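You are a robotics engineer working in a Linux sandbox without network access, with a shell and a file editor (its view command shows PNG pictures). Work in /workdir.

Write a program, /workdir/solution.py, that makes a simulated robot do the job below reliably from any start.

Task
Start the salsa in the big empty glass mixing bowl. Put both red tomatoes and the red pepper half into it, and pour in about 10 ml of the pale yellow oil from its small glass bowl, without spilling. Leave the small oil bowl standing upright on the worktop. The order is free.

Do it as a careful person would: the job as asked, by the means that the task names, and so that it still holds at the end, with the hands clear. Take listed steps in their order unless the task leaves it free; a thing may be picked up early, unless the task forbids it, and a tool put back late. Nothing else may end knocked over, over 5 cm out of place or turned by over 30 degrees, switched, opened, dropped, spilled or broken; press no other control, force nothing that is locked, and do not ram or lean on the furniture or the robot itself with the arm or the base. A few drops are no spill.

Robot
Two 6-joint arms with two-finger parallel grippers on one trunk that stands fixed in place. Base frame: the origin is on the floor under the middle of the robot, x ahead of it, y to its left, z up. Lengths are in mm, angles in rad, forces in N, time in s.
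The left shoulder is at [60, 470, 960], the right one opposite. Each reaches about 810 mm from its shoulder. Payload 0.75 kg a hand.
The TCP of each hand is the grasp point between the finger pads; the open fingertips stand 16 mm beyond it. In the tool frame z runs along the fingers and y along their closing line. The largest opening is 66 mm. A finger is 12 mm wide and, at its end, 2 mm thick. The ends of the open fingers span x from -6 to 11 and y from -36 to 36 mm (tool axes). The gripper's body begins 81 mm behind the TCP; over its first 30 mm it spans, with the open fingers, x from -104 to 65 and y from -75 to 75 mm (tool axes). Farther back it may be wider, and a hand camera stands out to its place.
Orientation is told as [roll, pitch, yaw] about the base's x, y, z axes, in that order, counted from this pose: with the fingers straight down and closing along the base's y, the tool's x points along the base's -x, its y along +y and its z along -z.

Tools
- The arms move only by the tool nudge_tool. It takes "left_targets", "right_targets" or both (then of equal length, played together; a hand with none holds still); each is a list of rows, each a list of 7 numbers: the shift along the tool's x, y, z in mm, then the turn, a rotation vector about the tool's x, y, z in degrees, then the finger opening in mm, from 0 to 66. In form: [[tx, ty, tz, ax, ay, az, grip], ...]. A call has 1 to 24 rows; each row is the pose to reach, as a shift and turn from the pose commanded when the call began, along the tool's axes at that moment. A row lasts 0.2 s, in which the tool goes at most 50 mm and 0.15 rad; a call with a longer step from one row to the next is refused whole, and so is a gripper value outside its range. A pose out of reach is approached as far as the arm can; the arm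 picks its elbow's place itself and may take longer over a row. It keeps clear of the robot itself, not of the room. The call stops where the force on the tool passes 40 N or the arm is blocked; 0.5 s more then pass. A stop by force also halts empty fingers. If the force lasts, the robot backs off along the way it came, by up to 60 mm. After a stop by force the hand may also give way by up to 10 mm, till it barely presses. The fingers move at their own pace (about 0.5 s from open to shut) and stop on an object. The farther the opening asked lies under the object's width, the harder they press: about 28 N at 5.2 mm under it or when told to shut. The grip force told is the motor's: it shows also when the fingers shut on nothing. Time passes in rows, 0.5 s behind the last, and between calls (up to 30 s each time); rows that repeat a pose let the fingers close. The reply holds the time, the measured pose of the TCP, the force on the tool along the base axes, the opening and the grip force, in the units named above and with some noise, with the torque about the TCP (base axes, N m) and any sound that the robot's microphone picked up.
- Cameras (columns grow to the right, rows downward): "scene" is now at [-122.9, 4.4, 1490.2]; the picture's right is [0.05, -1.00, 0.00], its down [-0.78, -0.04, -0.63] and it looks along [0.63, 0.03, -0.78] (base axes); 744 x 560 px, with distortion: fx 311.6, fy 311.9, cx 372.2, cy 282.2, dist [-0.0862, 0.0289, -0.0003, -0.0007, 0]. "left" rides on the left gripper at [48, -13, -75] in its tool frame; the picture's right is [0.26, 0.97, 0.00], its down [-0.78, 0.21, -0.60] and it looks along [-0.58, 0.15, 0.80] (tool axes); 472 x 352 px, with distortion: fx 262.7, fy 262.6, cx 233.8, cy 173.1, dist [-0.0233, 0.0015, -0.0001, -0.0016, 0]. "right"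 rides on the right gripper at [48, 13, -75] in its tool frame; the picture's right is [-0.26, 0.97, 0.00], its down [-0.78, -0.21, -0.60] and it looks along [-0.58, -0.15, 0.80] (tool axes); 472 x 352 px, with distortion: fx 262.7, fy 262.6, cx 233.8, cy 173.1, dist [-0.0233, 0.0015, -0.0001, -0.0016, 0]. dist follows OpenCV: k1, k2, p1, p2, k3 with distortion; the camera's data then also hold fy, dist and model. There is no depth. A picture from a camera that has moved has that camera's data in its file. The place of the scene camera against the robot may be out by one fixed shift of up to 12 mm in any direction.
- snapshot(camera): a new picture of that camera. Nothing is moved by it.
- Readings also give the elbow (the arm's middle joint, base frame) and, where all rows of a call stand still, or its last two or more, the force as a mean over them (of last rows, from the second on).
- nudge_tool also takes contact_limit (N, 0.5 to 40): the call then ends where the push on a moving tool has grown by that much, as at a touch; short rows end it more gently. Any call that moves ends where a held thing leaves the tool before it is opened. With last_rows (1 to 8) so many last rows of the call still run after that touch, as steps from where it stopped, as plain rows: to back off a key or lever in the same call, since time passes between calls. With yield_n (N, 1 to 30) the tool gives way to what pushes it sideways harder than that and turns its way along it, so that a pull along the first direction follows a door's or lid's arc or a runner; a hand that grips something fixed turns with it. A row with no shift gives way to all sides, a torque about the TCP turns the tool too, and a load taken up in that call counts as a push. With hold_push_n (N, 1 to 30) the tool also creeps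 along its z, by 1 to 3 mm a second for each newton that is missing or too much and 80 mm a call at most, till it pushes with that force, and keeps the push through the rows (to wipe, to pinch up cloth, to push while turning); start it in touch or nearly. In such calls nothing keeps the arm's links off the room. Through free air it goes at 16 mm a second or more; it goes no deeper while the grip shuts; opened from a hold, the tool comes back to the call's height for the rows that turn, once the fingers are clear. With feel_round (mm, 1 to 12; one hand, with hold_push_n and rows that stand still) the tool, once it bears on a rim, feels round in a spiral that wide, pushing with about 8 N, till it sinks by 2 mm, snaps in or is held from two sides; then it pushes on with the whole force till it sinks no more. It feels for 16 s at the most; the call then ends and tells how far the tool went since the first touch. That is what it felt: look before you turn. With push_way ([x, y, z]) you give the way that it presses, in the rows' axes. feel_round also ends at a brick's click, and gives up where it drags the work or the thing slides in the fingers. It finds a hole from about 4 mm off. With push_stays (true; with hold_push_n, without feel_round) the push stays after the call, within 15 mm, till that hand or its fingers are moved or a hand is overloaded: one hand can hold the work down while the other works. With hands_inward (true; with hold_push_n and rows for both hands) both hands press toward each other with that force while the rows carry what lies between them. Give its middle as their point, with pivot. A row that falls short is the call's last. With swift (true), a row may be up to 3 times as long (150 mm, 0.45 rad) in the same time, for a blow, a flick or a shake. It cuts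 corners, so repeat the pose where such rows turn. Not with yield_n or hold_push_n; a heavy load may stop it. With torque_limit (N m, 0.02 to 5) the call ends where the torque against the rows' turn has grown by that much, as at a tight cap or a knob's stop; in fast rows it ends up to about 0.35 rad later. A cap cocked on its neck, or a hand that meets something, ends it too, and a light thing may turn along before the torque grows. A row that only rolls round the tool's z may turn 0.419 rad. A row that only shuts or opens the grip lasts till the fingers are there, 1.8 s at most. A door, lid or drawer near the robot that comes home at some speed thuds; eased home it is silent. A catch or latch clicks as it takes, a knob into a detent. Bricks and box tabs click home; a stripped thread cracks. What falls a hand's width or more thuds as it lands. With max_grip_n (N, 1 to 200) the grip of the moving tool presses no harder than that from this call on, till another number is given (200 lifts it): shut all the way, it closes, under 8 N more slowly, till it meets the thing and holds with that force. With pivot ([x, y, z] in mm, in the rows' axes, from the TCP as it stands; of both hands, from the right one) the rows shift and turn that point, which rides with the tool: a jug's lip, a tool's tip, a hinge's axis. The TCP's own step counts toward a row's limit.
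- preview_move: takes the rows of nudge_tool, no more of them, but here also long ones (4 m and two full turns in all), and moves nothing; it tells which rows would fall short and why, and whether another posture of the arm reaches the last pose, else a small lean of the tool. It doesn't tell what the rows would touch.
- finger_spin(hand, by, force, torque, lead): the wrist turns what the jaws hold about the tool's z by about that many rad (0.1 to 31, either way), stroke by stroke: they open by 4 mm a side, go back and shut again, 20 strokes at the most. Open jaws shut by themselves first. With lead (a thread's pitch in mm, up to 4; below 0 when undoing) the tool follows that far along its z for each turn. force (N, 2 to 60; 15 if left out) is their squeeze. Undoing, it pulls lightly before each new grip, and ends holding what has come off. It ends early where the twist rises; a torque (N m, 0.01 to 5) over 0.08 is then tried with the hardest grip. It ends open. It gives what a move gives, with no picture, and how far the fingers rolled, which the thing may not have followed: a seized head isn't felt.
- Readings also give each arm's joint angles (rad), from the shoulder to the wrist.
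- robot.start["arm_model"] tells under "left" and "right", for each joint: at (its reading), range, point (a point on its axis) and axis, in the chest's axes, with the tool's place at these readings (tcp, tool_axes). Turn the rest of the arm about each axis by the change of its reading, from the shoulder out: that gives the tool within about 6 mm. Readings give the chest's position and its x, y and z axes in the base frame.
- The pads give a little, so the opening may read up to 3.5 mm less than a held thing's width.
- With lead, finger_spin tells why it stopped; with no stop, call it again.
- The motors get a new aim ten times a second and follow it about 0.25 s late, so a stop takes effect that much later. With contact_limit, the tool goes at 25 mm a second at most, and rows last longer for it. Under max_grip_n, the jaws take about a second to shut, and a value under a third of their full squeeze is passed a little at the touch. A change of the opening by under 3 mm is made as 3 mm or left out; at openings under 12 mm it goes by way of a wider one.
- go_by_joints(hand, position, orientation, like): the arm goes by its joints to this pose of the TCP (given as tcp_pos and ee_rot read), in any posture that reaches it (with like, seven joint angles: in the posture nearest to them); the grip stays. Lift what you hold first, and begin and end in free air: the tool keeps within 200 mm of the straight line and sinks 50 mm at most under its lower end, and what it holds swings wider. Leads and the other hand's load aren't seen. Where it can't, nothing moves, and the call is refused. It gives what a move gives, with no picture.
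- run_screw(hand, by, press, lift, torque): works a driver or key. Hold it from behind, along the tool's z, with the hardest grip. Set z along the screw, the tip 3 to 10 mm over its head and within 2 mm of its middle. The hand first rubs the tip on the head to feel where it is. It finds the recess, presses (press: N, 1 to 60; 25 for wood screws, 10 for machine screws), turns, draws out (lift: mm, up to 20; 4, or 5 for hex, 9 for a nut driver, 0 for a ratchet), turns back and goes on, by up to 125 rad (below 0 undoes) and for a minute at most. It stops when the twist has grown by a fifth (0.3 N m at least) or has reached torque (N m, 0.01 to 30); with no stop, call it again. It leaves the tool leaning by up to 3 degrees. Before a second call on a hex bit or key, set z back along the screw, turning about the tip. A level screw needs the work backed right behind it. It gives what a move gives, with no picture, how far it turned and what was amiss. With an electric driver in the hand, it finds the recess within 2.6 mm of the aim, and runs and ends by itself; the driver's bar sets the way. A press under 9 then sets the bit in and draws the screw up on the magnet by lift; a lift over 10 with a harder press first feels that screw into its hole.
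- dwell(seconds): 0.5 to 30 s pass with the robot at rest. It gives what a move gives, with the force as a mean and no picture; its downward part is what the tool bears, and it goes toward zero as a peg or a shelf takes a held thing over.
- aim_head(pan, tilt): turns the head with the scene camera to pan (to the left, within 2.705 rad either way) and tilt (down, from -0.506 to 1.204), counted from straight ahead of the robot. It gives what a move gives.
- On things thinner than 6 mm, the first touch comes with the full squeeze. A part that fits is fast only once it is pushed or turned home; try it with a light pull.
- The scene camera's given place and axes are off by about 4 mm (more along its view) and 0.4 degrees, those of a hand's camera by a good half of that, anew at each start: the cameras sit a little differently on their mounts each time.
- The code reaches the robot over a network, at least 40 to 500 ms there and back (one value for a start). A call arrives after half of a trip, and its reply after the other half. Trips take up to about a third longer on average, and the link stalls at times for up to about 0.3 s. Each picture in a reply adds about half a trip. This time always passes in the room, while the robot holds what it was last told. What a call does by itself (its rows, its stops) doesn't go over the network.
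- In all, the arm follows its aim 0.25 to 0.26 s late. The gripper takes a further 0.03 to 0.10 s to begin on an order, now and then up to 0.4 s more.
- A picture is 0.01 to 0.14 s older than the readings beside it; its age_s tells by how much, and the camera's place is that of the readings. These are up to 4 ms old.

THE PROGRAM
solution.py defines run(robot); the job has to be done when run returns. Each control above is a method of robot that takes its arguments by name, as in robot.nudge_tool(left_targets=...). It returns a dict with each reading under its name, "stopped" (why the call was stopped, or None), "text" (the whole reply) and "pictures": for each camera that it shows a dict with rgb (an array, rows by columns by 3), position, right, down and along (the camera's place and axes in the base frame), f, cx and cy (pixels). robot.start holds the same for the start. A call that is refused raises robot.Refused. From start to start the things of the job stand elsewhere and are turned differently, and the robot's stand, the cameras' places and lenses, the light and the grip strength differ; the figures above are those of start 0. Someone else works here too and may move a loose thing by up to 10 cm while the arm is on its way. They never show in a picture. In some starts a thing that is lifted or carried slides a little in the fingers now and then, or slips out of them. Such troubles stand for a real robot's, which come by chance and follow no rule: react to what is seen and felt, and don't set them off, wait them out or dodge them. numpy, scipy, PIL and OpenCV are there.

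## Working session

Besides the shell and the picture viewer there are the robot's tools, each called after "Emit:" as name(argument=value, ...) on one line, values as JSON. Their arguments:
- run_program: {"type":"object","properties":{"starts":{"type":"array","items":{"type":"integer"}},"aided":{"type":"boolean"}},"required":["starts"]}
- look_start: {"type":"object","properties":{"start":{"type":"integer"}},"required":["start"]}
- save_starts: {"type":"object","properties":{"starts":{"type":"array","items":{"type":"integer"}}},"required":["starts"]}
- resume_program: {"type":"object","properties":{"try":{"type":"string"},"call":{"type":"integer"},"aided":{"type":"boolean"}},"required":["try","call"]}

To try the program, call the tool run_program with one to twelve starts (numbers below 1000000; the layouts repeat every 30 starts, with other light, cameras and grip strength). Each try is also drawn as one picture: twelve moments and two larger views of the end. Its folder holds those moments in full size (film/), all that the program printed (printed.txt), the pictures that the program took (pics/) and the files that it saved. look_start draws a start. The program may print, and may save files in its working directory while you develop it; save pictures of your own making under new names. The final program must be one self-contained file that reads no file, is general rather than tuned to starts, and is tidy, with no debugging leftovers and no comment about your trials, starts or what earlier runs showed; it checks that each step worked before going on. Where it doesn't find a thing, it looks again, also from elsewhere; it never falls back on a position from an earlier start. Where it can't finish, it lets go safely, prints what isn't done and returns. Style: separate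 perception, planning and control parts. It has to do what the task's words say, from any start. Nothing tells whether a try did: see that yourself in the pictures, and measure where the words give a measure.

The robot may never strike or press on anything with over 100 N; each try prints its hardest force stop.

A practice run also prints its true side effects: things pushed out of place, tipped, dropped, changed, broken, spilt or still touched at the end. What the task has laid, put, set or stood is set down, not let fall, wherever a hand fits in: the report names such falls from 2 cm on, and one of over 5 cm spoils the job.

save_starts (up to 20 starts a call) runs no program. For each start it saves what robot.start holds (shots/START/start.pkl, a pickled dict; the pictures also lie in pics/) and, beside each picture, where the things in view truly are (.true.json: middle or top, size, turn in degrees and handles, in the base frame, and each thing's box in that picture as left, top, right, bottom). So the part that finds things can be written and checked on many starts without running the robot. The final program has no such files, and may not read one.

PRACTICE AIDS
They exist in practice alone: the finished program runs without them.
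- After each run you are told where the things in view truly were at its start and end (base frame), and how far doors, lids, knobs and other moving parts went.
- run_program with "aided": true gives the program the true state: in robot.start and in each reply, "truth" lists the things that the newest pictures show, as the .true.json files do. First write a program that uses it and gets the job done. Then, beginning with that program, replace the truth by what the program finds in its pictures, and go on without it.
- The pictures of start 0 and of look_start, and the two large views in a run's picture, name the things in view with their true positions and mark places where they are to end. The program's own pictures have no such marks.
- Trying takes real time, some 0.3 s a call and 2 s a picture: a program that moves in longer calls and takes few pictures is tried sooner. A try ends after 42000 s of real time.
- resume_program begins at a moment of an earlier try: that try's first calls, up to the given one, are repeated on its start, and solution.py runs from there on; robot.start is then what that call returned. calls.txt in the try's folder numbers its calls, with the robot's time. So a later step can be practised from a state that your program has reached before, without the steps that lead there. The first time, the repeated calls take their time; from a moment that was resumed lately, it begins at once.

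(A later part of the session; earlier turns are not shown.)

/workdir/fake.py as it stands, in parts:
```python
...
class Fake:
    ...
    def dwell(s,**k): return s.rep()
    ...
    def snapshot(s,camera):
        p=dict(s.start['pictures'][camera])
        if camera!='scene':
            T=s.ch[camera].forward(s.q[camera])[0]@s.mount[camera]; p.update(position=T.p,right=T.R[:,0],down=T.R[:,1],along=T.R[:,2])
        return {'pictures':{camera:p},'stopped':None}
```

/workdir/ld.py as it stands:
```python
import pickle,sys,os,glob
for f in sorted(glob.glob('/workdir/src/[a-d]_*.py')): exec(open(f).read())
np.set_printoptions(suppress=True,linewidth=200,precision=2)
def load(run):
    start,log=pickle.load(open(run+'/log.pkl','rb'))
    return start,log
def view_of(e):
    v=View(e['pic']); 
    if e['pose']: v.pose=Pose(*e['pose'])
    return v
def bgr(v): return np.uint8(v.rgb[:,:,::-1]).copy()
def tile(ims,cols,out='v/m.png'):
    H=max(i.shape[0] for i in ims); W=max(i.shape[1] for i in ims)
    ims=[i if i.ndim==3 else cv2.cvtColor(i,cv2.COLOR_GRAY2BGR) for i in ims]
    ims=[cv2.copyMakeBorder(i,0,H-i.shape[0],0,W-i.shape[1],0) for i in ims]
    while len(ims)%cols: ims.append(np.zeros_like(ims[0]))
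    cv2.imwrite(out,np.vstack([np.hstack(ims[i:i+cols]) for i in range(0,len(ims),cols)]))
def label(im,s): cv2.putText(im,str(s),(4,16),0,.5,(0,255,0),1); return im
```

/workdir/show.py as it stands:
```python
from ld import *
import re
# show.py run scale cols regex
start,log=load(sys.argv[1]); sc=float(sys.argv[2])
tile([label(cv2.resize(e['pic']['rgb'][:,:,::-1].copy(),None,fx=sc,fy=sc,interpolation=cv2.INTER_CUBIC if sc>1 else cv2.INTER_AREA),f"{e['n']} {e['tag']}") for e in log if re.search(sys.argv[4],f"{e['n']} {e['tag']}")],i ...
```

```bash
cd /workdir; cat > t33.py <<'E'
import pickle,sys,numpy as np
np.set_printoptions(suppress=True,linewidth=200,precision=2)
C=pickle.load(open(sys.argv[1]+'/calls.pkl','rb'))
for n,name,kw,rep in C:
    if int(sys.argv[2])<=n<=int(sys.argv[3]):
        print(n,name,{k:v for k,v in kw.items() if 'targets' not in k})
        for k in kw:
            if 'targets' in k: print(np.array(kw[k]))
        print({k:v for k,v in rep.items() if k.startswith('right') or k in('t','stopped')})
E
python3 t33.py runs/026_start22 28 36; cat ex8.py | head -40; cat exq.py | head -40
```

```text
28 nudge_tool {}
[[ -3.37   0.05   3.61  -0.34  -0.42   0.1    0.  ]
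 [ -7.97   0.63   6.43  -0.7   -1.48   0.43   0.  ]
 [-14.89   1.47  10.74  -1.22  -3.06   0.91   0.  ]
 [-21.79   2.3   15.02  -1.74  -4.64   1.4    0.  ]
 [-28.68   3.1   19.29  -2.27  -6.22   1.89   0.  ]
 [-35.49   3.89  23.55  -2.79  -7.8    2.38   0.  ]
 [-34.85  -0.47   7.85  -3.04 -11.21   3.4    0.  ]
 [-36.29  -0.15   9.9   -3.48 -12.79   3.96   0.  ]
 [-37.73   0.14  11.95  -3.9  -14.37   4.52   0.  ]
 [-39.17   0.39  14.01  -4.32 -15.96   5.08   0.  ]
 [-40.12   0.54  15.39  -4.6  -17.02   5.46   0.  ]
 [-40.58   0.61  16.07  -4.74 -17.54   5.64   0.  ]
 [-40.58   0.61  16.07  -4.74 -17.54   5.64   0.  ]]
{'stopped': None, 't': 44.6, 'right_tcp_pos': [441.3, -54.8, 1024.3], 'right_ee_rot': [-0.183, -0.317, 0.976], 'right_contact_force': [15.3, 19.9, 5.0], 'right_wrist_torque': [-0.28, 0.16, -0.06], 'right_width': 3.5, 'right_finger_force': 24.9, 'right_joint angles': [0.881, 0.513, 0.0, 0.995, -0.159, 1.306, -0.049], 'right_elbow': [186.9, -315.9, 1191.9], "right joints allow a turn about the tool's z of": [2.967, -2.967]}
29 nudge_tool {}
[[-0.02 -1.32 -3.93 -0.05 -0.46 -0.59  0.  ]
 [-0.02 -1.32 -3.93 -0.05 -0.46 -0.59  0.  ]]
{'stopped': None, 't': 45.7, 'right_tcp_pos': [440.9, -55.9, 1027.0], 'right_ee_rot': [-0.183, -0.328, 0.983], 'right_contact_force': [16.9, 22.2, 5.6], 'right_wrist_torque': [-0.3, 0.16, -0.07], 'right_width': 3.5, 'right_finger_force': 24.9, 'right_joint angles': [0.88, 0.499, 0.0, 1.011, -0.155, 1.292, -0.056], 'right_elbow': [184.9, -319.0, 1195.1], "right joints allow a turn about the tool's z of": [2.967, -2.967]}
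31 nudge_tool {}
[[ -0.16  -0.07  -0.24  -0.06  -0.33   0.08   0.  ]
 [ -0.16  -0.32  -1.04  -0.19  -0.84   0.71   0.  ]
 [ -0.17  -0.7   -2.23  -0.37  -1.6    1.     0.  ]
 [ -0.19  -1.08  -3.42  -0.55  -2.37   1.29   0.  ]
 [ -0.21  -1.48  -4.61  -0.73  -3.13   1.57   0.  ]
 [ -0.23  -1.87  -5.8   -0.91  -3.9    1.86   0.  ]
 [ -0.24  -2.27  -6.98  -1.09  -4.67   2.14   0.  ]
 [ -0.21  -2.65  -8.07  -1.27  -5.44   2.42   0.  ]
 [ -0.11  -2.97  -8.99  -1.45  -6.21   2.67   0.  ]
 [  0.    -3.29  -9.91  -1.63  -6.99   2.92   0.  ]
 [  0.11  -3.63 -10.82  -1.81  -7.76   3.18   0.  ]
 [  0.22  -3.96 -11.74  -1.99  -8.54   3.43   0.  ]
 [  0.33  -4.31 -12.65  -2.17  -9.31   3.68   0.  ]
 [  0.44  -4.65 -13.57  -2.35 -10.09   3.94   0.  ]
 [  0.6   -5.02 -14.47  -2.53 -10.87   4.19   0.  ]
 [  0.79  -5.39 -15.36  -2.7  -11.64   4.44   0.  ]
 [  0.98  -5.77 -16.26  -2.88 -12.42   4.69   0.  ]
 [  1.18  -6.15 -17.15  -3.05 -13.2    4.94   0.  ]
 [  1.38  -6.54 -18.04  -3.17 -13.98   4.76   0.  ]
 [  1.57  -6.93 -18.93  -3.34 -14.76   5.01   0.  ]
 [  1.77  -7.33 -19.82  -3.51 -15.54   5.26   0.  ]
 [  2.04  -7.74 -20.68  -3.68 -16.32   5.51   0.  ]
 [  2.31  -8.16 -21.54  -3.85 -17.09   5.76   0.  ]
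 [  2.59  -8.59 -22.4   -4.01 -17.87   6.01   0.  ]]
{'stopped': None, 't': 51.7, 'right_tcp_pos': [438.1, -67.5, 1050.3], 'right_ee_rot': [-0.079, -0.647, 0.911], 'right_contact_force': [13.4, 16.0, 2.3], 'right_wrist_torque': [-0.28, 0.18, -0.03], 'right_width': 3.5, 'right_finger_force': 25.1, 'right_joint angles': [0.827, 0.251, 0.0, 1.407, -0.038, 0.833, -0.042], 'right_elbow': [149.8, -373.0, 1236.0], "right joints allow a turn about the tool's z of": [2.967, -2.967]}
32 nudge_tool {}
[[-0.04 -0.38 -0.92 -0.17 -0.78  0.25  0.  ]
 [-0.08 -0.77 -1.85 -0.33 -1.56  0.5   0.  ]
 [-0.12 -1.17 -2.77 -0.5  -2.33  0.75  0.  ]
 [-0.15 -1.42 -3.37 -0.61 -2.85  0.91  0.  ]
 [-0.16 -1.55 -3.67 -0.67 -3.11  0.99  0.  ]
 [-0.16 -1.55 -3.67 -0.67 -3.11  0.99  0.  ]]
{'stopped': None, 't': 53.5, 'right_tcp_pos': [438.7, -70.3, 1053.9], 'right_ee_rot': [-0.052, -0.705, 0.89], 'right_contact_force': [14.1, 15.7, 1.5], 'right_wrist_torque': [-0.27, 0.23, -0.02], 'right_width': 3.5, 'right_finger_force': 24.7, 'right_joint angles': [0.813, 0.218, 0.0, 1.468, -0.002, 0.75, -0.059], 'right_elbow': [145.0, -380.8, 1240.0], "right joints allow a turn about the tool's z of": [3.142, -2.967]}
33 nudge_tool {}
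[[-0.03 -0.08 -0.24 -0.02 -0.1   0.04  0.  ]
 [ 0.01 -0.15 -0.27 -0.07 -0.31  0.1   0.  ]
 [ 0.07 -0.24 -0.33 -0.14 -0.61  0.19  0.  ]
 [ 0.13 -0.34 -0.38 -0.22 -0.92  0.27  0.  ]
 [ 0.19 -0.43 -0.43 -0.3  -1.23  0.36  0.  ]
 [ 0.26 -0.53 -0.48 -0.38 -1.54  0.45  0.  ]
 [ 0.32 -0.63 -0.53 -0.45 -1.84  0.54  0.  ]
 [ 0.36 -0.7  -0.56 -0.5  -2.05  0.6   0.  ]
 [ 0.38 -0.73 -0.57 -0.53 -2.15  0.63  0.  ]
 [ 0.38 -0.73 -0.57 -0.53 -2.15  0.63  0.  ]]
{'stopped': None, 't': 56.2, 'right_tcp_pos': [438.3, -71.5, 1054.5], 'right_ee_rot': [-0.04, -0.74, 0.88], 'right_contact_force': [10.3, 12.7, -1.0], 'right_wrist_torque': [-0.23, 0.09, 0.02], 'right_width': 3.5, 'right_finger_force': 25.1, 'right_joint angles': [0.808, 0.197, 0.0, 1.508, 0.012, 0.695, -0.063], 'right_elbow': [141.1, -384.8, 1242.0], "right joints allow a turn about the tool's z of": [3.142, -2.967]}
34 dwell {'seconds': 8}
{'stopped': None, 't': 64.8, 'right_tcp_pos': [438.1, -71.4, 1056.0], 'right_ee_rot': [-0.032, -0.749, 0.881], 'right_contact_force': [12.6, 14.5, 2.6], 'right_mean force': [8.96, 10.69, -0.58], 'right_wrist_torque': [-0.33, 0.22, 0.01], 'right_width': 3.5, 'right_finger_force': 25.0, 'right_joint angles': [0.805, 0.194, 0.0, 1.513, 0.031, 0.688, -0.082], 'right_elbow': [141.0, -386.0, 1243.2]}
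35 nudge_tool {}
[[ 9.79  1.67 15.69  0.26  2.71 -0.1   0.  ]
 [10.    2.2  17.08  0.45  3.74 -0.43  0.  ]
 [10.33  2.97 19.13  0.73  5.29 -0.93  0.  ]
 [10.68  3.71 21.19  1.02  6.83 -1.42  0.  ]
 [11.03  4.44 23.25  1.31  8.38 -1.92  0.  ]
 [11.4   5.14 25.28  1.61  9.93 -2.42  0.  ]
 [11.89  5.78 27.08  1.96 11.46 -2.93  0.  ]
 [12.38  6.41 28.89  2.3  12.99 -3.44  0.  ]
 [12.98  6.98 30.67  2.65 14.52 -3.95  0.  ]
 [13.64  7.51 32.44  3.01 16.05 -4.46  0.  ]
 [14.32  8.01 34.21  3.36 17.59 -4.98  0.  ]
 [14.99  8.5  35.97  3.59 19.14 -6.3   0.  ]
 [15.79  8.91 37.7   3.94 20.68 -6.82  0.  ]
 [16.63  9.3  39.41  4.29 22.21 -7.34  0.  ]
 [17.47  9.66 41.12  4.65 23.74 -7.86  0.  ]
 [18.03  9.89 42.26  4.88 24.76 -8.21  0.  ]
 [18.32 10.   42.82  5.   25.27 -8.38  0.  ]
 [18.32 10.   42.82  5.   25.27 -8.38  0.  ]]
{'stopped': None, 't': 69.1, 'right_tcp_pos': [441.1, -56.4, 1028.8], 'right_ee_rot': [-0.183, -0.33, 0.99], 'right_contact_force': [-13.7, -17.5, -9.4], 'right_wrist_torque': [0.35, -0.06, -0.02], 'right_width': 3.5, 'right_finger_force': 25.5, 'right_joint angles': [0.878, 0.496, 0.0, 1.011, -0.152, 1.29, -0.066], 'right_elbow': [185.0, -319.9, 1196.0], "right joints allow a turn about the tool's z of": [3.142, -2.967]}
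36 dwell {'seconds': 2}
{'stopped': None, 't': 71.7, 'right_tcp_pos': [441.2, -56.0, 1029.1], 'right_ee_rot': [-0.185, -0.332, 0.991], 'right_contact_force': [-11.7, -14.2, -6.9], 'right_mean force': [-12.64, -16.23, -7.42], 'right_wrist_torque': [0.28, -0.04, -0.02], 'right_width': 3.5, 'right_finger_force': 25.5, 'right_joint angles': [0.878, 0.497, 0.0, 1.009, -0.154, 1.292, -0.066], 'right_elbow': [184.9, -320.1, 1194.9]}
def run(robot):
    np.set_printoptions(suppress=True, precision=2, linewidth=200)
    data=[]
    for side in ('right','left'):
        arm=Arm(robot,side); ch=arm.chain
        arm.aim=ch.forward(arm.q)[0]
        def move(q1,tag,n=None):
            q0=ch.inverse(arm.aim,arm.q); n=n or int(np.abs(q1-q0).max()/0.05)+3
            aims=[ch.forward(q0+(q1-q0)*t)[0] for t in np.linspace(0,1,n+1)[1:]]
            aims+=aims[-1:]; rep=None
            for first in range(0,len(aims),24):
                part=aims[first:first+24]
                rows=[[*map(float, arm.aim.inner(a.p)), *map(float, np.degrees(turn_of(arm.aim.R.T @ a.R))),66.] for a in part]
                rep=robot.nudge_tool(**{side+'_targets':rows}); arm.read(rep)
                arm.aim=arm.reading if rep['stopped'] else part[-1]
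                if rep['stopped']: break
            T,ax,pt=ch.forward(arm.q); F=np.array(rep[side+'_contact_force']); M=np.array(rep[side+'_wrist_torque'])
            tau=np.cross(ax,T.p-pt)@F/1000+ax@M
            print(side[0],tag,'q2 %.2f'%arm.q[2],'spare %3.0f'%(ch.reach-norm(pt[4]-ch.shoulder)),'|F| %4.1f'%norm(F),F.round(),'tau',tau,'miss',((q1-arm.q)*1000).round(),'STOP '+rep['stopped'][:20] if rep['stopped'] else '')
        az=(0.3 if side=='right' else -0.3)
        for q2 in (1.4,0.95,0.7,0.55):
            base=np.array([az,0.72-q2/2,q2,0,1.2,0.])
            move(base,'base ')
            for s1,s2 in ((1,1),(-1,-1),(-1,1),(1,-1)):
                base=base+0.06*np.array([0,s1,s2,0,0,0]); move(base,'%+d %+d'%(s1,s2))
        move(np.array([az,0,1.4,0,1.6,0.]),'home')
def quick_disc(v,guess,z=918):
    P=plane_grid(guess[:2]-70,guess[:2]+70,.5,z); t=blur(v.sample(v.tint,P),1.5); ok=v.shows(P)
    m=((t>np.median(t[ok])+.05)&ok).astype(np.uint8); m=cv2.morphologyEx(m,cv2.MORPH_OPEN,np.ones((7,7)))
    c=max(cv2.findContours(m,0,1)[0],key=cv2.contourArea); (j,i),r=cv2.minEnclosingCircle(c)
    return P[0,0]+[i*.5,j*.5,0],r*.5
```

```bash
cd /workdir; cat > mkrep.py <<'E'
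# mkrep.py run first last  -> solution.py replaying these calls with hand snapshots between
import pickle,sys
C=[(n,name,kw) for n,name,kw,rep in pickle.load(open(sys.argv[1]+'/calls.pkl','rb')) if int(sys.argv[2])<=n<=int(sys.argv[3])]
open('solution.py','w').write('''
import cv2,numpy as np
C=%r
def run(robot):
    k=[0]
    def snap(tag):
        r=robot.snapshot(camera='right'); k[0]+=1
        cv2.imwrite('x%%02d_%%s.png'%%(k[0],tag),r['pictures']['right']['rgb'][:,:,::-1])
    snap('start')
    for n,name,kw in C:
        if name=='dwell':
            for s in (1,2,5):
                r=robot.dwell(seconds=s); snap('%%d_dwell%%d'%%(n,s))
        else:
            r=getattr(robot,name)(**kw); snap(str(n))
        print(n,r['text'])
'''%C)
E
python3 mkrep.py runs/026_start22 31 35; head -c 300 solution.py
```

```text
import cv2,numpy as np
C=[(31, 'nudge_tool', {'right_targets': [[-0.15877666064749815, -0.0681859784416866, -0.24264017898729606, -0.0634329285248535, -0.32514500242500954, 0.08073619710312137, 0.0], [-0.16408653589091388, -0.3182191645275906, -1.0385784321658396, -0.18595825557533685, -0.835124758
```

Emit:
resume_program(try="026_start22", call=30, aided=true)

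```text
start 22: the program ran to its end; ended at 72 s after 15 calls; force stops 0; side effects: oil bowl is still touched; picture: runs/027_start22/film.png
truly, at the start (base frame, mm): tomato middle [407.0, 131.0, 923.0]; glass mixing bowl middle [470.0, -126.0, 949.0], turned 168.0 degrees; tomato middle [527.0, 128.0, 921.0]; red pepper half middle [382.0, -322.0, 916.0], turned -29.0 degrees; oil bowl middle [559.0, -322.0, 919.0], turned 122.0 degrees; speckled worktop top [790.0, -150.0, 900.0], turned -90.0 degrees; teaspoon middle [510.0, 550.0, 907.0], turned -82.0 degrees; pastry brush middle [590.0, 570.0, 906.0], turned -75.0 degrees
truly, at the end (base frame, mm): tomato middle [407.0, 131.0, 923.0]; glass mixing bowl middle [470.0, -126.0, 949.0], turned 168.0 degrees; tomato middle [527.0, 128.0, 921.0]; red pepper half middle [382.0, -322.0, 916.0], turned -29.0 degrees; oil bowl middle [479.0, -83.0, 1002.0], turned 100.0 degrees; teaspoon middle [510.0, 550.0, 907.0], turned -82.0 degrees; spring onion middle [781.0, -83.0, 923.0], turned -162.0 degrees; spring onion middle [785.0, -106.0, 922.0], turned -159.0 degrees; spring onion middle [797.0, -120.0, 922.0], turned -152.0 degrees; yellow pepper half middle [807.0, -151.0, 933.0], turned -162.0 degrees; pepper bowl middle [737.0, -308.0, 937.0], turned -90.0 degrees; sea bream middle [812.0, 48.0, 920.0]; chopping board middle [798.0, -200.0, 909.0], turned -78.0 degrees; pastry brush middle [590.0, 570.0, 906.0], turned -75.0 degrees; paprika bowl middle [796.0, -243.0, 937.0], turned -90.0 degrees; peeled onion middle [873.0, -131.0, 946.0], turned -90.0 degrees
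0, 0.0, 0.0], [0.0, 1.0, 0.0], [0.0, 0.0, 1.0]]
head pan, tilt: [0.0, 0.749]
33 t: 56.5
left_tcp_pos: [300.2, 470.9, 1158.3]
left_ee_rot: [-0.002, 0.011, 0.001]
left_contact_force: [-0.8, -0.5, -1.4]
left_wrist_torque: [0.01, 0.0, 0.03]
left_width: 65.9
left_finger_force: 0.0
left_joint angles: [-0.005, -0.333, 0.0, 1.583, 0.002, 1.904, -0.003]
left_elbow: [18.0, 470.1, 1263.1]
right_tcp_pos: [438.8, -70.8, 1054.7]
right_ee_rot: [-0.037, -0.747, 0.885]
right_contact_force: [13.3, 15.5, 2.5]
right_wrist_torque: [-0.29, 0.22, 0.01]
right_width: 3.5
right_finger_force: 24.8
right_joint angles: [0.805, 0.199, 0.0, 1.511, 0.028, 0.686, -0.082]
right_elbow: [141.0, -384.9, 1241.9]
right joints allow a turn about the tool's z of: [3.142, -2.967]
chest position: [-0.0, -0.2, 960.0]
chest axes: [[1.0, 0.0, 0.0], [0.0, 1.0, 0.0], [0.0, 0.0, 1.0]]
head pan, tilt: [0.0, 0.749]
34 t: 67.0
left_tcp_pos: [300.3, 470.9, 1158.3]
left_ee_rot: [-0.002, 0.011, 0.001]
left_contact_force: [-0.7, -0.3, -0.6]
left_mean force: [-0.27, -0.24, -0.06]
left_wrist_torque: [0.03, -0.02, -0.01]
left_width: 65.9
left_finger_force: 0.2
left_joint angles: [-0.005, -0.333, 0.0, 1.583, 0.002, 1.904, -0.003]
left_elbow: [18.0, 470.1, 1263.1]
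right_tcp_pos: [438.2, -72.3, 1055.5]
right_ee_rot: [-0.036, -0.749, 0.883]
right_contact_force: [8.8, 9.5, -0.1]
right_mean force: [10.42, 11.73, 0.39]
right_wrist_torque: [-0.19, 0.15, 0.03]
right_width: 3.5
right_finger_force: 24.8
right_joint angles: [0.803, 0.192, 0.0, 1.517, 0.03, 0.684, -0.082]
right_elbow: [140.0, -387.0, 1242.8]
chest position: [-0.0, -0.2, 960.0]
chest axes: [[1.0, 0.0, 0.0], [0.0, 1.0, 0.0], [0.0, 0.0, 1.0]]
head pan, tilt: [0.0, 0.749]
35 t: 71.4
left_tcp_pos: [300.3, 470.9, 1158.3]
left_ee_rot: [-0.002, 0.011, 0.001]
left_contact_force: [-0.6, -0.2, -0.3]
left_wrist_torque: [-0.02, 0.02, 0.01]
left_width: 65.9
left_finger_force: 0.1
left_joint angles: [-0.005, -0.333, 0.0, 1.583, 0.002, 1.904, -0.005]
left_elbow: [18.0, 470.1, 1263.1]
right_tcp_pos: [441.2, -56.7, 1029.2]
right_ee_rot: [-0.185, -0.328, 0.991]
right_contact_force: [-14.5, -18.3, -8.1]
right_wrist_torque: [0.35, -0.05, 0.02]
right_width: 3.5
right_finger_force: 25.0
right_joint angles: [0.878, 0.496, 0.0, 1.009, -0.154, 1.293, -0.066]
right_elbow: [185.0, -320.0, 1195.0]
right joints allow a turn about the tool's z of: [3.142, -2.967]
chest position: [-0.0, -0.2, 960.0]
chest axes: [[1.0, 0.0, 0.0], [0.0, 1.0, 0.0], [0.0, 0.0, 1.0]]
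head pan, tilt: [0.0, 0.749]
```

```bash
cd /workdir; ls runs/027_start22; cat > xs.py <<'E'
from ld import *
# xs.py run cols scale: tiles the x*.png that an experiment saved
fs=sorted(glob.glob(sys.argv[1]+'/x*.png')); sc=float(sys.argv[3])
tile([label(cv2.resize(cv2.imread(f),None,fx=sc,fy=sc,interpolation=cv2.INTER_CUBIC),os.path.basename(f)) for f in fs],int(sys.argv[2]))
E
python3 xs.py runs/027_start22 3 1.1
```

```text
calls.txt
film
film.png
pics
printed.txt
solution.py
x01_start.png
x02_31.png
x03_32.png
x04_33.png
x05_34_dwell1.png
x06_34_dwell2.png
x07_34_dwell5.png
x08_35.png
```

View /workdir/v/m.png

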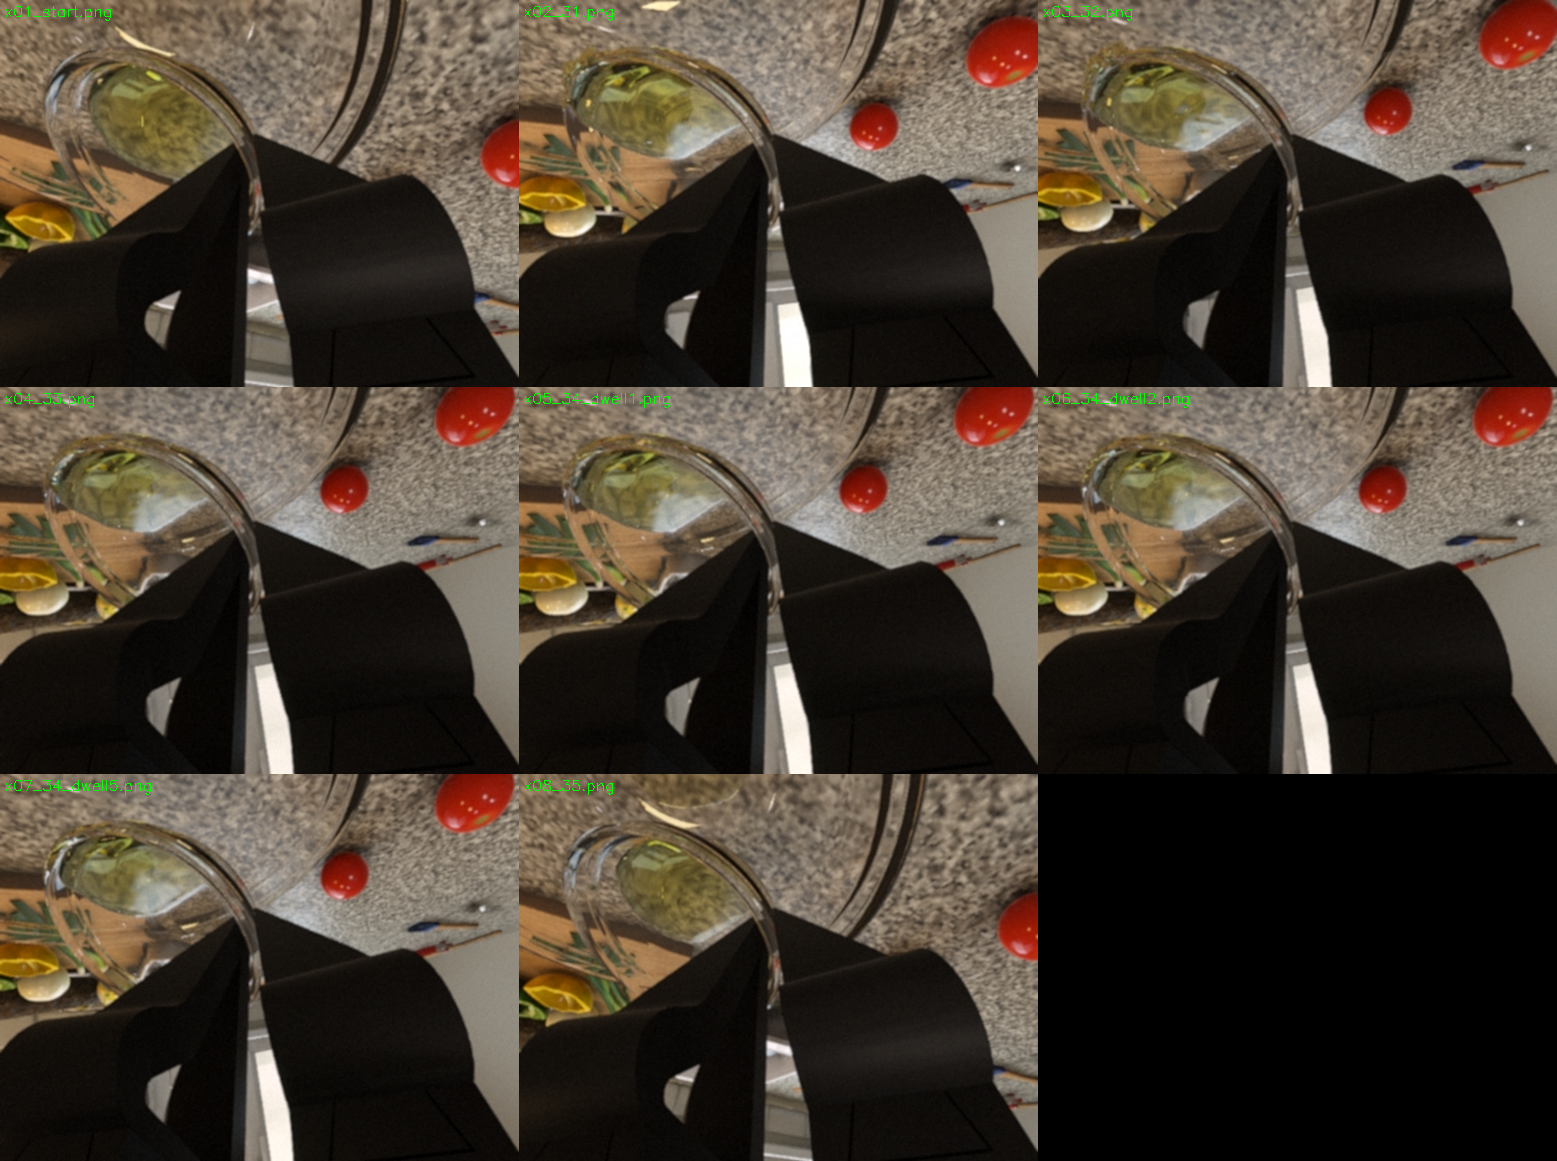

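```bash
cd /workdir; python3 show.py runs/026_start22 1.0 3 '^(26|27|30|39|48|49) '; ls runs/026_start22/film runs/027_start22/film
```

```text
runs/026_start22/film:
00_0s.png
01_124s.png
02_249s.png
03_321s.png
04_381s.png
05_403s.png
06_428s.png
07_474s.png
08_558s.png
09_578s.png
10_627s.png
11_628s.png

runs/027_start22/film:
00_0s.png
01_5s.png
02_11s.png
03_20s.png
04_26s.png
05_31s.png
06_46s.png
07_46s.png
08_52s.png
09_57s.png
10_67s.png
11_72s.png
```

View /workdir/v/m.png

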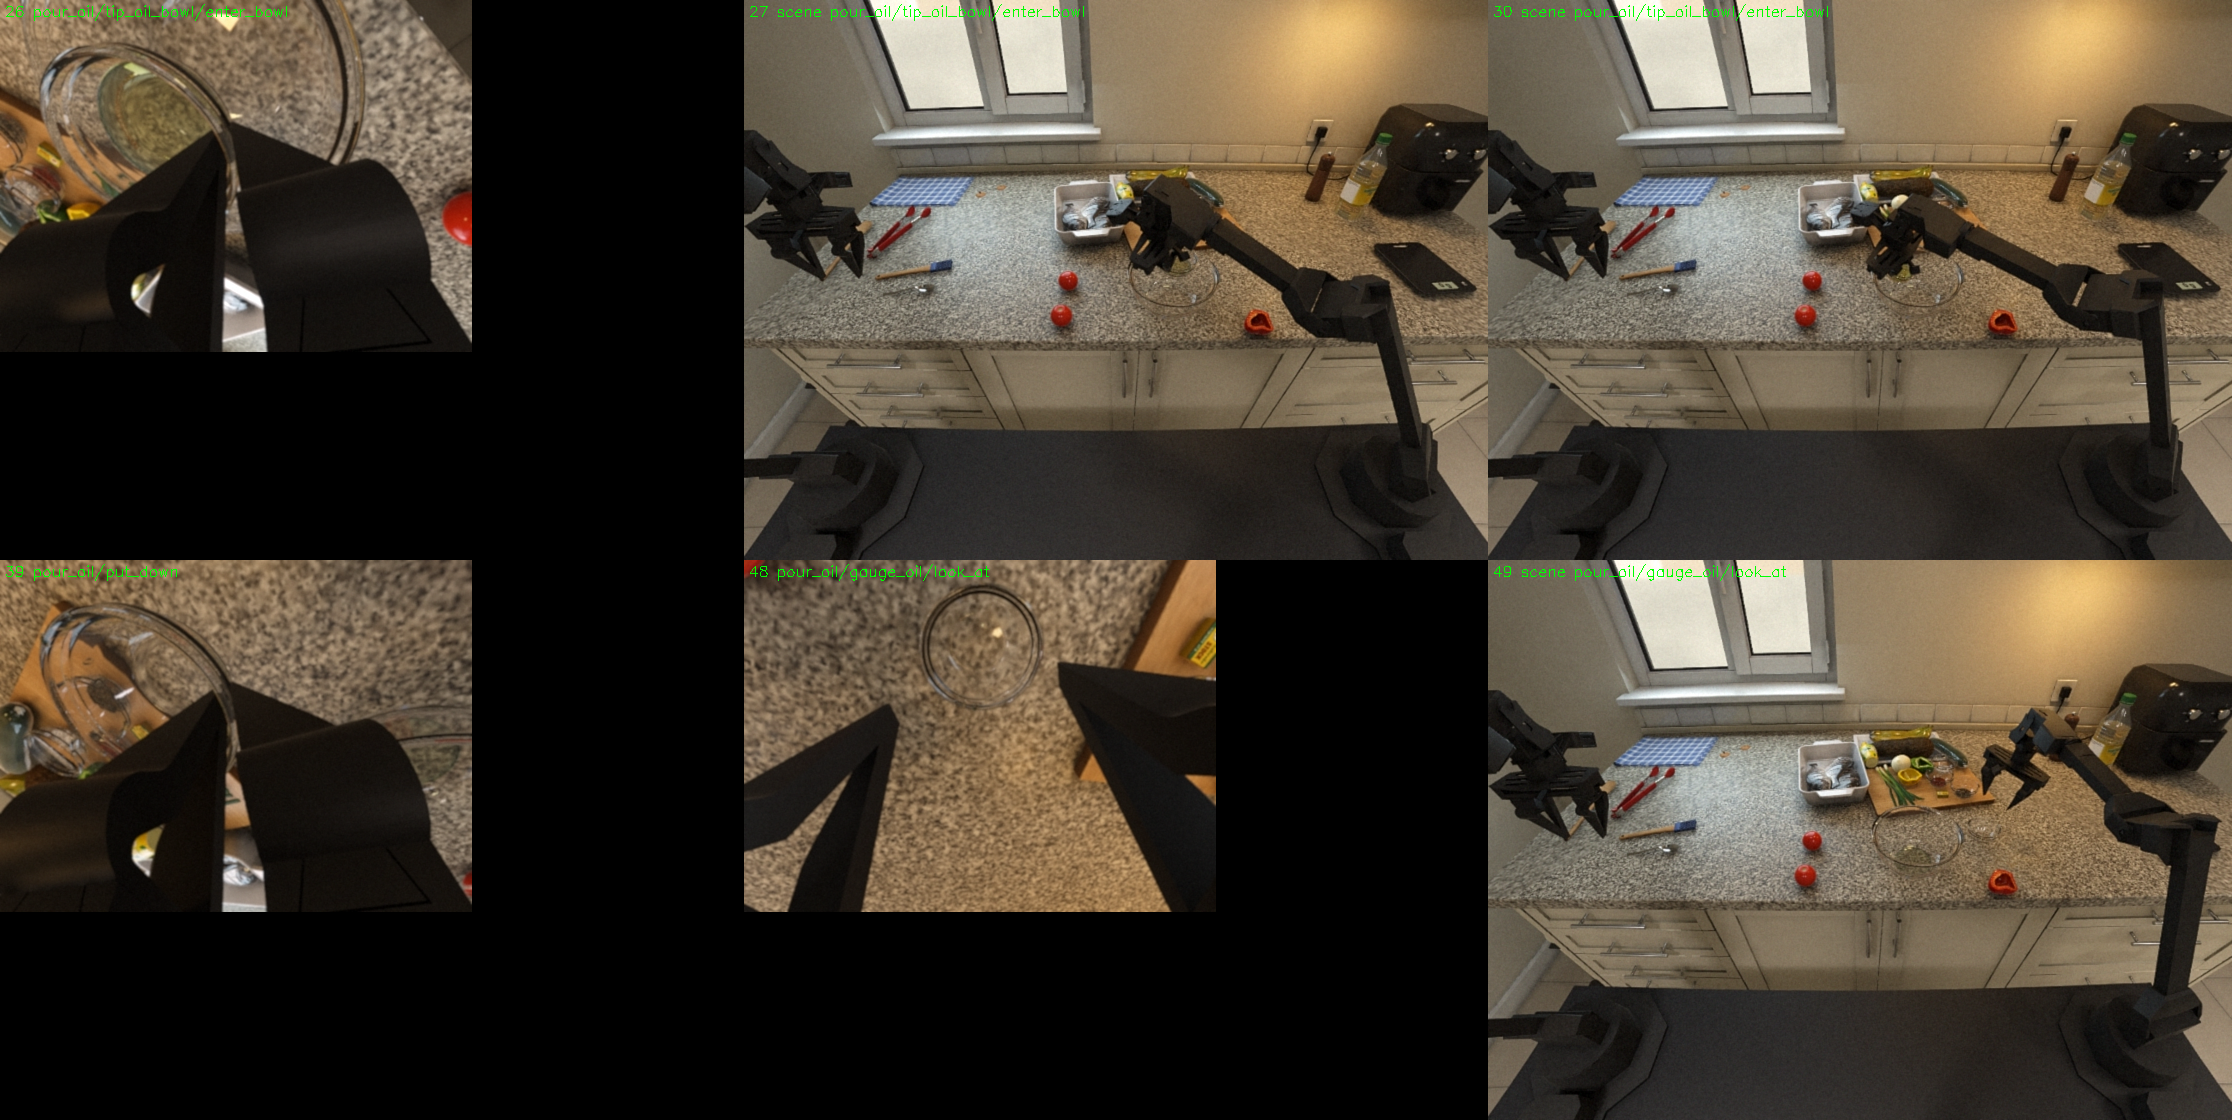

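```bash
cd /workdir; cat > solution.py <<'E'
import cv2
def run(robot):
    r=robot.snapshot(camera='right'); cv2.imwrite('x01.png',r['pictures']['right']['rgb'][:,:,::-1])
E
```

```text
(no output)
```

Emit:
resume_program(try="026_start22", call=31)

```text
start 22: the program ran to its end; ended at 52 s after 1 calls; force stops 0; side effects: oil bowl tipped; oil bowl is still touched; picture: runs/028_start22/film.png
truly, at the start (base frame, mm): tomato middle [407.0, 131.0, 923.0]; glass mixing bowl middle [470.0, -126.0, 949.0], turned 168.0 degrees; tomato middle [527.0, 128.0, 921.0]; red pepper half middle [382.0, -322.0, 916.0], turned -29.0 degrees; oil bowl middle [559.0, -322.0, 919.0], turned 122.0 degrees; speckled worktop top [790.0, -150.0, 900.0], turned -90.0 degrees; teaspoon middle [510.0, 550.0, 907.0], turned -82.0 degrees; pastry brush middle [590.0, 570.0, 906.0], turned -75.0 degrees
truly, at the end (base frame, mm): tomato middle [407.0, 131.0, 923.0]; glass mixing bowl middle [470.0, -126.0, 949.0], turned 168.0 degrees; tomato middle [527.0, 128.0, 921.0]; red pepper half middle [382.0, -322.0, 916.0], turned -29.0 degrees; oil bowl middle [478.0, -85.0, 1018.0], turned 104.0 degrees; teaspoon middle [510.0, 550.0, 907.0], turned -82.0 degrees; spring onion middle [781.0, -83.0, 923.0], turned -162.0 degrees; spring onion middle [785.0, -106.0, 922.0], turned -159.0 degrees; spring onion middle [797.0, -120.0, 922.0], turned -152.0 degrees; yellow pepper half middle [807.0, -151.0, 933.0], turned -162.0 degrees; pastry brush middle [590.0, 570.0, 906.0], turned -75.0 degrees; chopping board middle [798.0, -200.0, 909.0], turned -78.0 degrees; sea bream middle [812.0, 48.0, 920.0]; paprika bowl middle [796.0, -243.0, 937.0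], turned -90.0 degrees; peeled onion middle [873.0, -131.0, 946.0], turned -90.0 degrees
```

Emit:
resume_program(try="026_start22", call=33)

```text
start 22: the program ran to its end; ended at 56 s after 1 calls; force stops 0; side effects: oil bowl tipped; oil bowl is still touched; picture: runs/029_start22/film.png
truly, at the start (base frame, mm): tomato middle [407.0, 131.0, 923.0]; glass mixing bowl middle [470.0, -126.0, 949.0], turned 168.0 degrees; tomato middle [527.0, 128.0, 921.0]; red pepper half middle [382.0, -322.0, 916.0], turned -29.0 degrees; oil bowl middle [559.0, -322.0, 919.0], turned 122.0 degrees; speckled worktop top [790.0, -150.0, 900.0], turned -90.0 degrees; teaspoon middle [510.0, 550.0, 907.0], turned -82.0 degrees; pastry brush middle [590.0, 570.0, 906.0], turned -75.0 degrees
truly, at the end (base frame, mm): tomato middle [407.0, 131.0, 923.0]; glass mixing bowl middle [470.0, -126.0, 949.0], turned 168.0 degrees; tomato middle [527.0, 128.0, 921.0]; red pepper half middle [382.0, -322.0, 916.0], turned -29.0 degrees; oil bowl middle [478.0, -85.0, 1021.0], turned 106.0 degrees; speckled worktop top [790.0, -150.0, 900.0], turned -90.0 degrees; teaspoon middle [510.0, 550.0, 907.0], turned -82.0 degrees; spring onion middle [781.0, -83.0, 923.0], turned -162.0 degrees; spring onion middle [785.0, -106.0, 922.0], turned -159.0 degrees; spring onion middle [797.0, -120.0, 922.0], turned -152.0 degrees; yellow pepper half middle [807.0, -151.0, 933.0], turned -162.0 degrees; pastry brush middle [590.0, 570.0, 906.0], turned -75.0 degrees; chopping board middle [798.0, -200.0, 909.0], turned -78.0 degrees; sea bream middle [812.0, 48.0, 920.0]; paprika bowl middle [796.0, -243.0, 937.0], turned -90.0 degrees; peeled onion middle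 [873.0, -131.0, 946.0], turned -90.0 degrees
```

Emit:
resume_program(try="026_start22", call=35)

```text
start 22: the program ran to its end; ended at 69 s after 1 calls; force stops 0; side effects: oil bowl is still touched; picture: runs/030_start22/film.png
truly, at the start (base frame, mm): tomato middle [407.0, 131.0, 923.0]; glass mixing bowl middle [470.0, -126.0, 949.0], turned 168.0 degrees; tomato middle [527.0, 128.0, 921.0]; red pepper half middle [382.0, -322.0, 916.0], turned -29.0 degrees; oil bowl middle [559.0, -322.0, 919.0], turned 122.0 degrees; speckled worktop top [790.0, -150.0, 900.0], turned -90.0 degrees; teaspoon middle [510.0, 550.0, 907.0], turned -82.0 degrees; pastry brush middle [590.0, 570.0, 906.0], turned -75.0 degrees
truly, at the end (base frame, mm): tomato middle [407.0, 131.0, 923.0]; glass mixing bowl middle [470.0, -126.0, 949.0], turned 168.0 degrees; tomato middle [527.0, 128.0, 921.0]; red pepper half middle [382.0, -322.0, 916.0], turned -29.0 degrees; oil bowl middle [480.0, -83.0, 1002.0], turned 100.0 degrees; teaspoon middle [510.0, 550.0, 907.0], turned -82.0 degrees; spring onion middle [781.0, -83.0, 923.0], turned -162.0 degrees; spring onion middle [785.0, -106.0, 922.0], turned -159.0 degrees; spring onion middle [797.0, -120.0, 922.0], turned -152.0 degrees; yellow pepper half middle [807.0, -151.0, 933.0], turned -162.0 degrees; pepper bowl middle [737.0, -308.0, 937.0], turned -90.0 degrees; sea bream middle [812.0, 48.0, 920.0]; chopping board middle [798.0, -200.0, 909.0], turned -78.0 degrees; pastry brush middle [590.0, 570.0, 906.0], turned -75.0 degrees; paprika bowl middle [796.0, -243.0, 937.0], turned -90.0 degrees; peeled onion middle [873.0, -131.0, 946.0], turned -90.0 degrees
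```

```bash
cd /workdir; python3 -c "
from ld import *
fs=sorted(glob.glob('runs/02[89]*/x01.png')+glob.glob('runs/030*/x01.png'))
tile([label(cv2.imread(f),f) for f in fs],3)"
```

```text
(no output)
```

View /workdir/v/m.png

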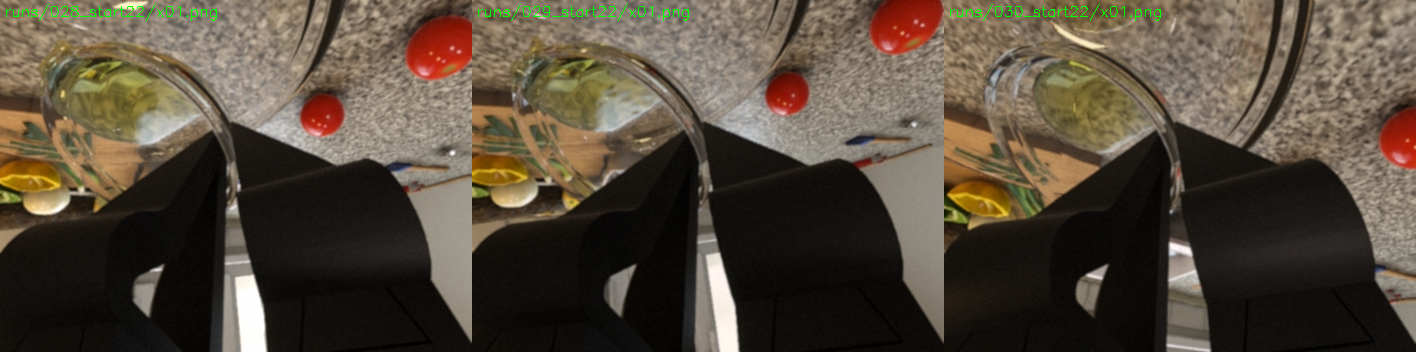

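Emit:
resume_program(try="026_start22", call=37)

```text
start 22: the program ran to its end; ended at 75 s after 1 calls; force stops 0; side effects: oil bowl is still touched; picture: runs/031_start22/film.png
truly, at the start (base frame, mm): tomato middle [407.0, 131.0, 923.0]; glass mixing bowl middle [470.0, -126.0, 949.0], turned 168.0 degrees; tomato middle [527.0, 128.0, 921.0]; red pepper half middle [382.0, -322.0, 916.0], turned -29.0 degrees; oil bowl middle [559.0, -322.0, 919.0], turned 122.0 degrees; speckled worktop top [790.0, -150.0, 900.0], turned -90.0 degrees; teaspoon middle [510.0, 550.0, 907.0], turned -82.0 degrees; pastry brush middle [590.0, 570.0, 906.0], turned -75.0 degrees
truly, at the end (base frame, mm): tomato middle [407.0, 131.0, 923.0]; glass mixing bowl middle [470.0, -126.0, 949.0], turned 168.0 degrees; tomato middle [527.0, 128.0, 921.0]; red pepper half middle [382.0, -322.0, 916.0], turned -29.0 degrees; oil bowl middle [451.0, -125.0, 1041.0], turned 98.0 degrees; teaspoon middle [510.0, 550.0, 907.0], turned -82.0 degrees; stock cube middle [729.0, -245.0, 923.0], turned -90.0 degrees; pastry brush middle [590.0, 570.0, 906.0], turned -75.0 degrees; pepper bowl middle [737.0, -308.0, 937.0], turned -90.0 degrees; yellow pepper half middle [807.0, -151.0, 933.0], turned -162.0 degrees; chopping board middle [798.0, -200.0, 909.0], turned -78.0 degrees; paprika bowl middle [796.0, -243.0, 937.0], turned -90.0 degrees; sea bream middle [812.0, 48.0, 920.0]
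```

Emit:
resume_program(try="026_start22", call=38)

```text
start 22: the program ran to its end; ended at 79 s after 1 calls; force stops 0; side effects: oil bowl is still touched; picture: runs/032_start22/film.png
truly, at the start (base frame, mm): tomato middle [407.0, 131.0, 923.0]; glass mixing bowl middle [470.0, -126.0, 949.0], turned 168.0 degrees; tomato middle [527.0, 128.0, 921.0]; red pepper half middle [382.0, -322.0, 916.0], turned -29.0 degrees; oil bowl middle [559.0, -322.0, 919.0], turned 122.0 degrees; speckled worktop top [790.0, -150.0, 900.0], turned -90.0 degrees; teaspoon middle [510.0, 550.0, 907.0], turned -82.0 degrees; pastry brush middle [590.0, 570.0, 906.0], turned -75.0 degrees
truly, at the end (base frame, mm): tomato middle [407.0, 131.0, 923.0]; glass mixing bowl middle [470.0, -126.0, 949.0], turned 168.0 degrees; tomato middle [527.0, 128.0, 921.0]; red pepper half middle [382.0, -322.0, 916.0], turned -29.0 degrees; oil bowl middle [559.0, -322.0, 1037.0], turned 122.0 degrees; speckled worktop top [790.0, -150.0, 900.0], turned -90.0 degrees; pepper bowl middle [737.0, -308.0, 937.0], turned -90.0 degrees; stock cube middle [729.0, -245.0, 923.0], turned -90.0 degrees; paprika bowl middle [796.0, -243.0, 937.0], turned -90.0 degrees; chopping board middle [798.0, -200.0, 909.0], turned -78.0 degrees; teaspoon middle [510.0, 550.0, 907.0], turned -82.0 degrees; yellow pepper half middle [807.0, -151.0, 933.0], turned -162.0 degrees; spring onion middle [797.0, -120.0, 922.0], turned -152.0 degrees; spring onion middle [785.0, -106.0, 922.0], turned -159.0 degrees; spring onion middle [781.0, -83.0, 923.0], turned -162.0 degrees; salt bowl middle [877.0, -273.0, 937.0], turned -90.0 degrees
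```

```bash
cd /workdir; python3 t33.py runs/026_start22 37 38; python3 -c "
from ld import *
fs=sorted(glob.glob('runs/03[012]*/x01.png'))
tile([label(cv2.imread(f),f) for f in fs],3)"
```

```text
37 nudge_tool {}
[[  0.34  -0.02  -0.94   0.17   0.66  -0.14   0.  ]
 [  0.95  -0.06  -2.74   0.56   2.05  -0.32   0.  ]
 [  1.96  -0.2   -5.68   1.1    4.1   -0.83   0.  ]
 [  3.01  -0.42  -8.78   1.61   6.13  -1.53   0.  ]
 [  4.08  -0.69 -11.88   2.13   8.16  -2.24   0.  ]
 [  7.17  -5.35 -40.25   2.96   7.98  -2.43   0.  ]
 [ 14.36  -6.32 -47.72   3.59  10.    -3.02   0.  ]
 [ 21.56  -7.32 -55.19   4.22  12.02  -3.61   0.  ]
 [ 26.37  -8.   -60.17   4.64  13.37  -4.01   0.  ]
 [ 28.78  -8.35 -62.68   4.85  14.04  -4.2    0.  ]
 [ 28.78  -8.35 -62.68   4.85  14.04  -4.2    0.  ]]
{'stopped': None, 't': 74.5, 'right_tcp_pos': [415.5, -90.9, 1060.1], 'right_ee_rot': [-0.272, -0.033, 1.005], 'right_contact_force': [-0.7, -1.2, -8.6], 'right_wrist_torque': [0.35, -0.06, 0.08], 'right_width': 3.2, 'right_finger_force': 24.8, 'right_joint angles': [0.92, 0.588, 0.0, 0.728, -0.274, 1.763, -0.143], 'right_elbow': [190.9, -298.0, 1176.9], "right joints allow a turn about the tool's z of": [3.142, -2.793]}
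38 nudge_tool {}
[[   1.59   -4.07    3.5    -0.6    -0.41   -0.33    0.  ]
 [   6.94  -11.91    5.59   -0.54   -0.74   -1.19    0.  ]
 [  14.94  -23.73    8.71   -0.44   -1.22   -2.5     0.  ]
 [  22.9   -35.6    11.79   -0.31   -1.7    -3.82    0.  ]
 [  30.84  -47.53   14.85   -0.17   -2.19   -5.15    0.  ]
 [  38.77  -59.5    17.89   -0.01   -2.66   -6.49    0.  ]
 [  46.67  -71.52   20.9     0.16   -3.14   -7.84    0.  ]
 [  54.57  -83.57   23.89    0.34   -3.6    -9.2     0.  ]
 [  62.45  -95.66   26.85    0.53   -4.06  -10.56    0.  ]
 [  70.33 -107.78   29.79    0.73   -4.51  -11.93    0.  ]
 [  78.2  -119.94   32.71    0.94   -4.94  -13.3     0.  ]
 [  86.07 -132.13   35.6     1.16   -5.37  -14.67    0.  ]
 [  93.95 -144.36   38.47    1.39   -5.78  -16.06    0.  ]
 [ 101.82 -156.61   41.32    1.62   -6.18  -17.44    0.  ]
 [ 109.71 -168.89   44.16    1.85   -6.57  -18.83    0.  ]
 [ 117.6  -181.2    46.97    2.09   -6.94  -20.23    0.  ]
 [ 122.86 -189.41   48.84    2.24   -7.18  -21.16    0.  ]
 [ 125.52 -193.52   49.76    2.32   -7.3   -21.63    0.  ]
 [ 125.52 -193.52   49.76    2.32   -7.3   -21.63    0.  ]]
{'stopped': None, 't': 79.0, 'right_tcp_pos': [517.2, -305.5, 1059.6], 'right_ee_rot': [-0.316, -0.065, 1.403], 'right_contact_force': [13.8, 5.3, 1.6], 'right_wrist_torque': [-0.14, 0.22, -0.07], 'right_width': 3.2, 'right_finger_force': 25.2, 'right_joint angles': [0.393, 0.23, 0.0, 1.304, -0.119, 1.307, -0.988], 'right_elbow': [176.9, -422.0, 1238.0], "right joints allow a turn about the tool's z of": [4.014, -1.92]}
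```

View /workdir/v/m.png

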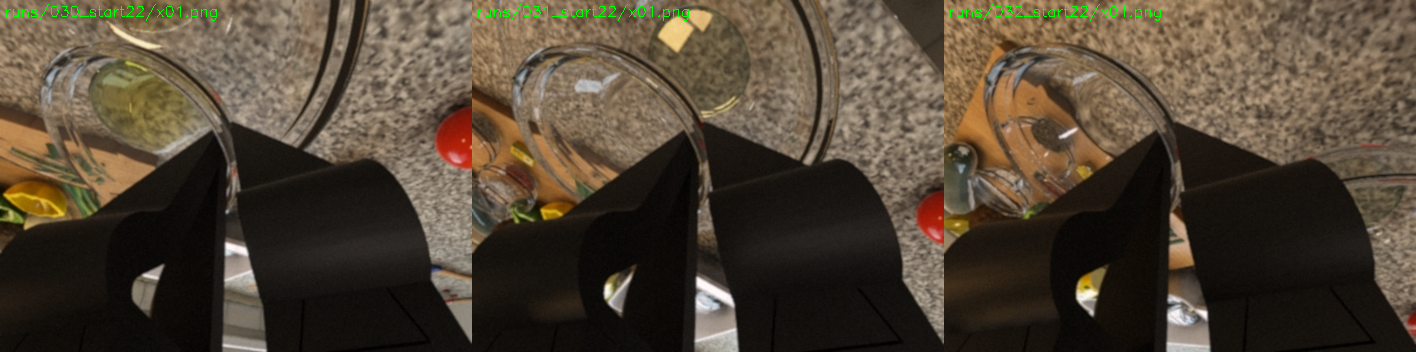

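```bash
cd /workdir; ls runs/030_start22/pics runs/031_start22/pics | head -60; cat runs/031_start22/pics/*right.json | tail -30 | head -c 900
```

```text
runs/030_start22/pics:
048_right.json
048_right.png

runs/031_start22/pics:
052_right.json
052_right.png
{"position": [361.0, -115.1, 1127.9], "right": [-0.6449, 0.7219, -0.2512], "down": [0.4358, 0.6172, 0.655], "along": [0.6278, 0.313, -0.7127], "f": 262.7, "cx": 233.8, "cy": 173.1, "fy": 262.6, "dist": [-0.0233, 0.0015, -0.0001, -0.0016, 0], "model": "radial", "age_s": 0.088}
```

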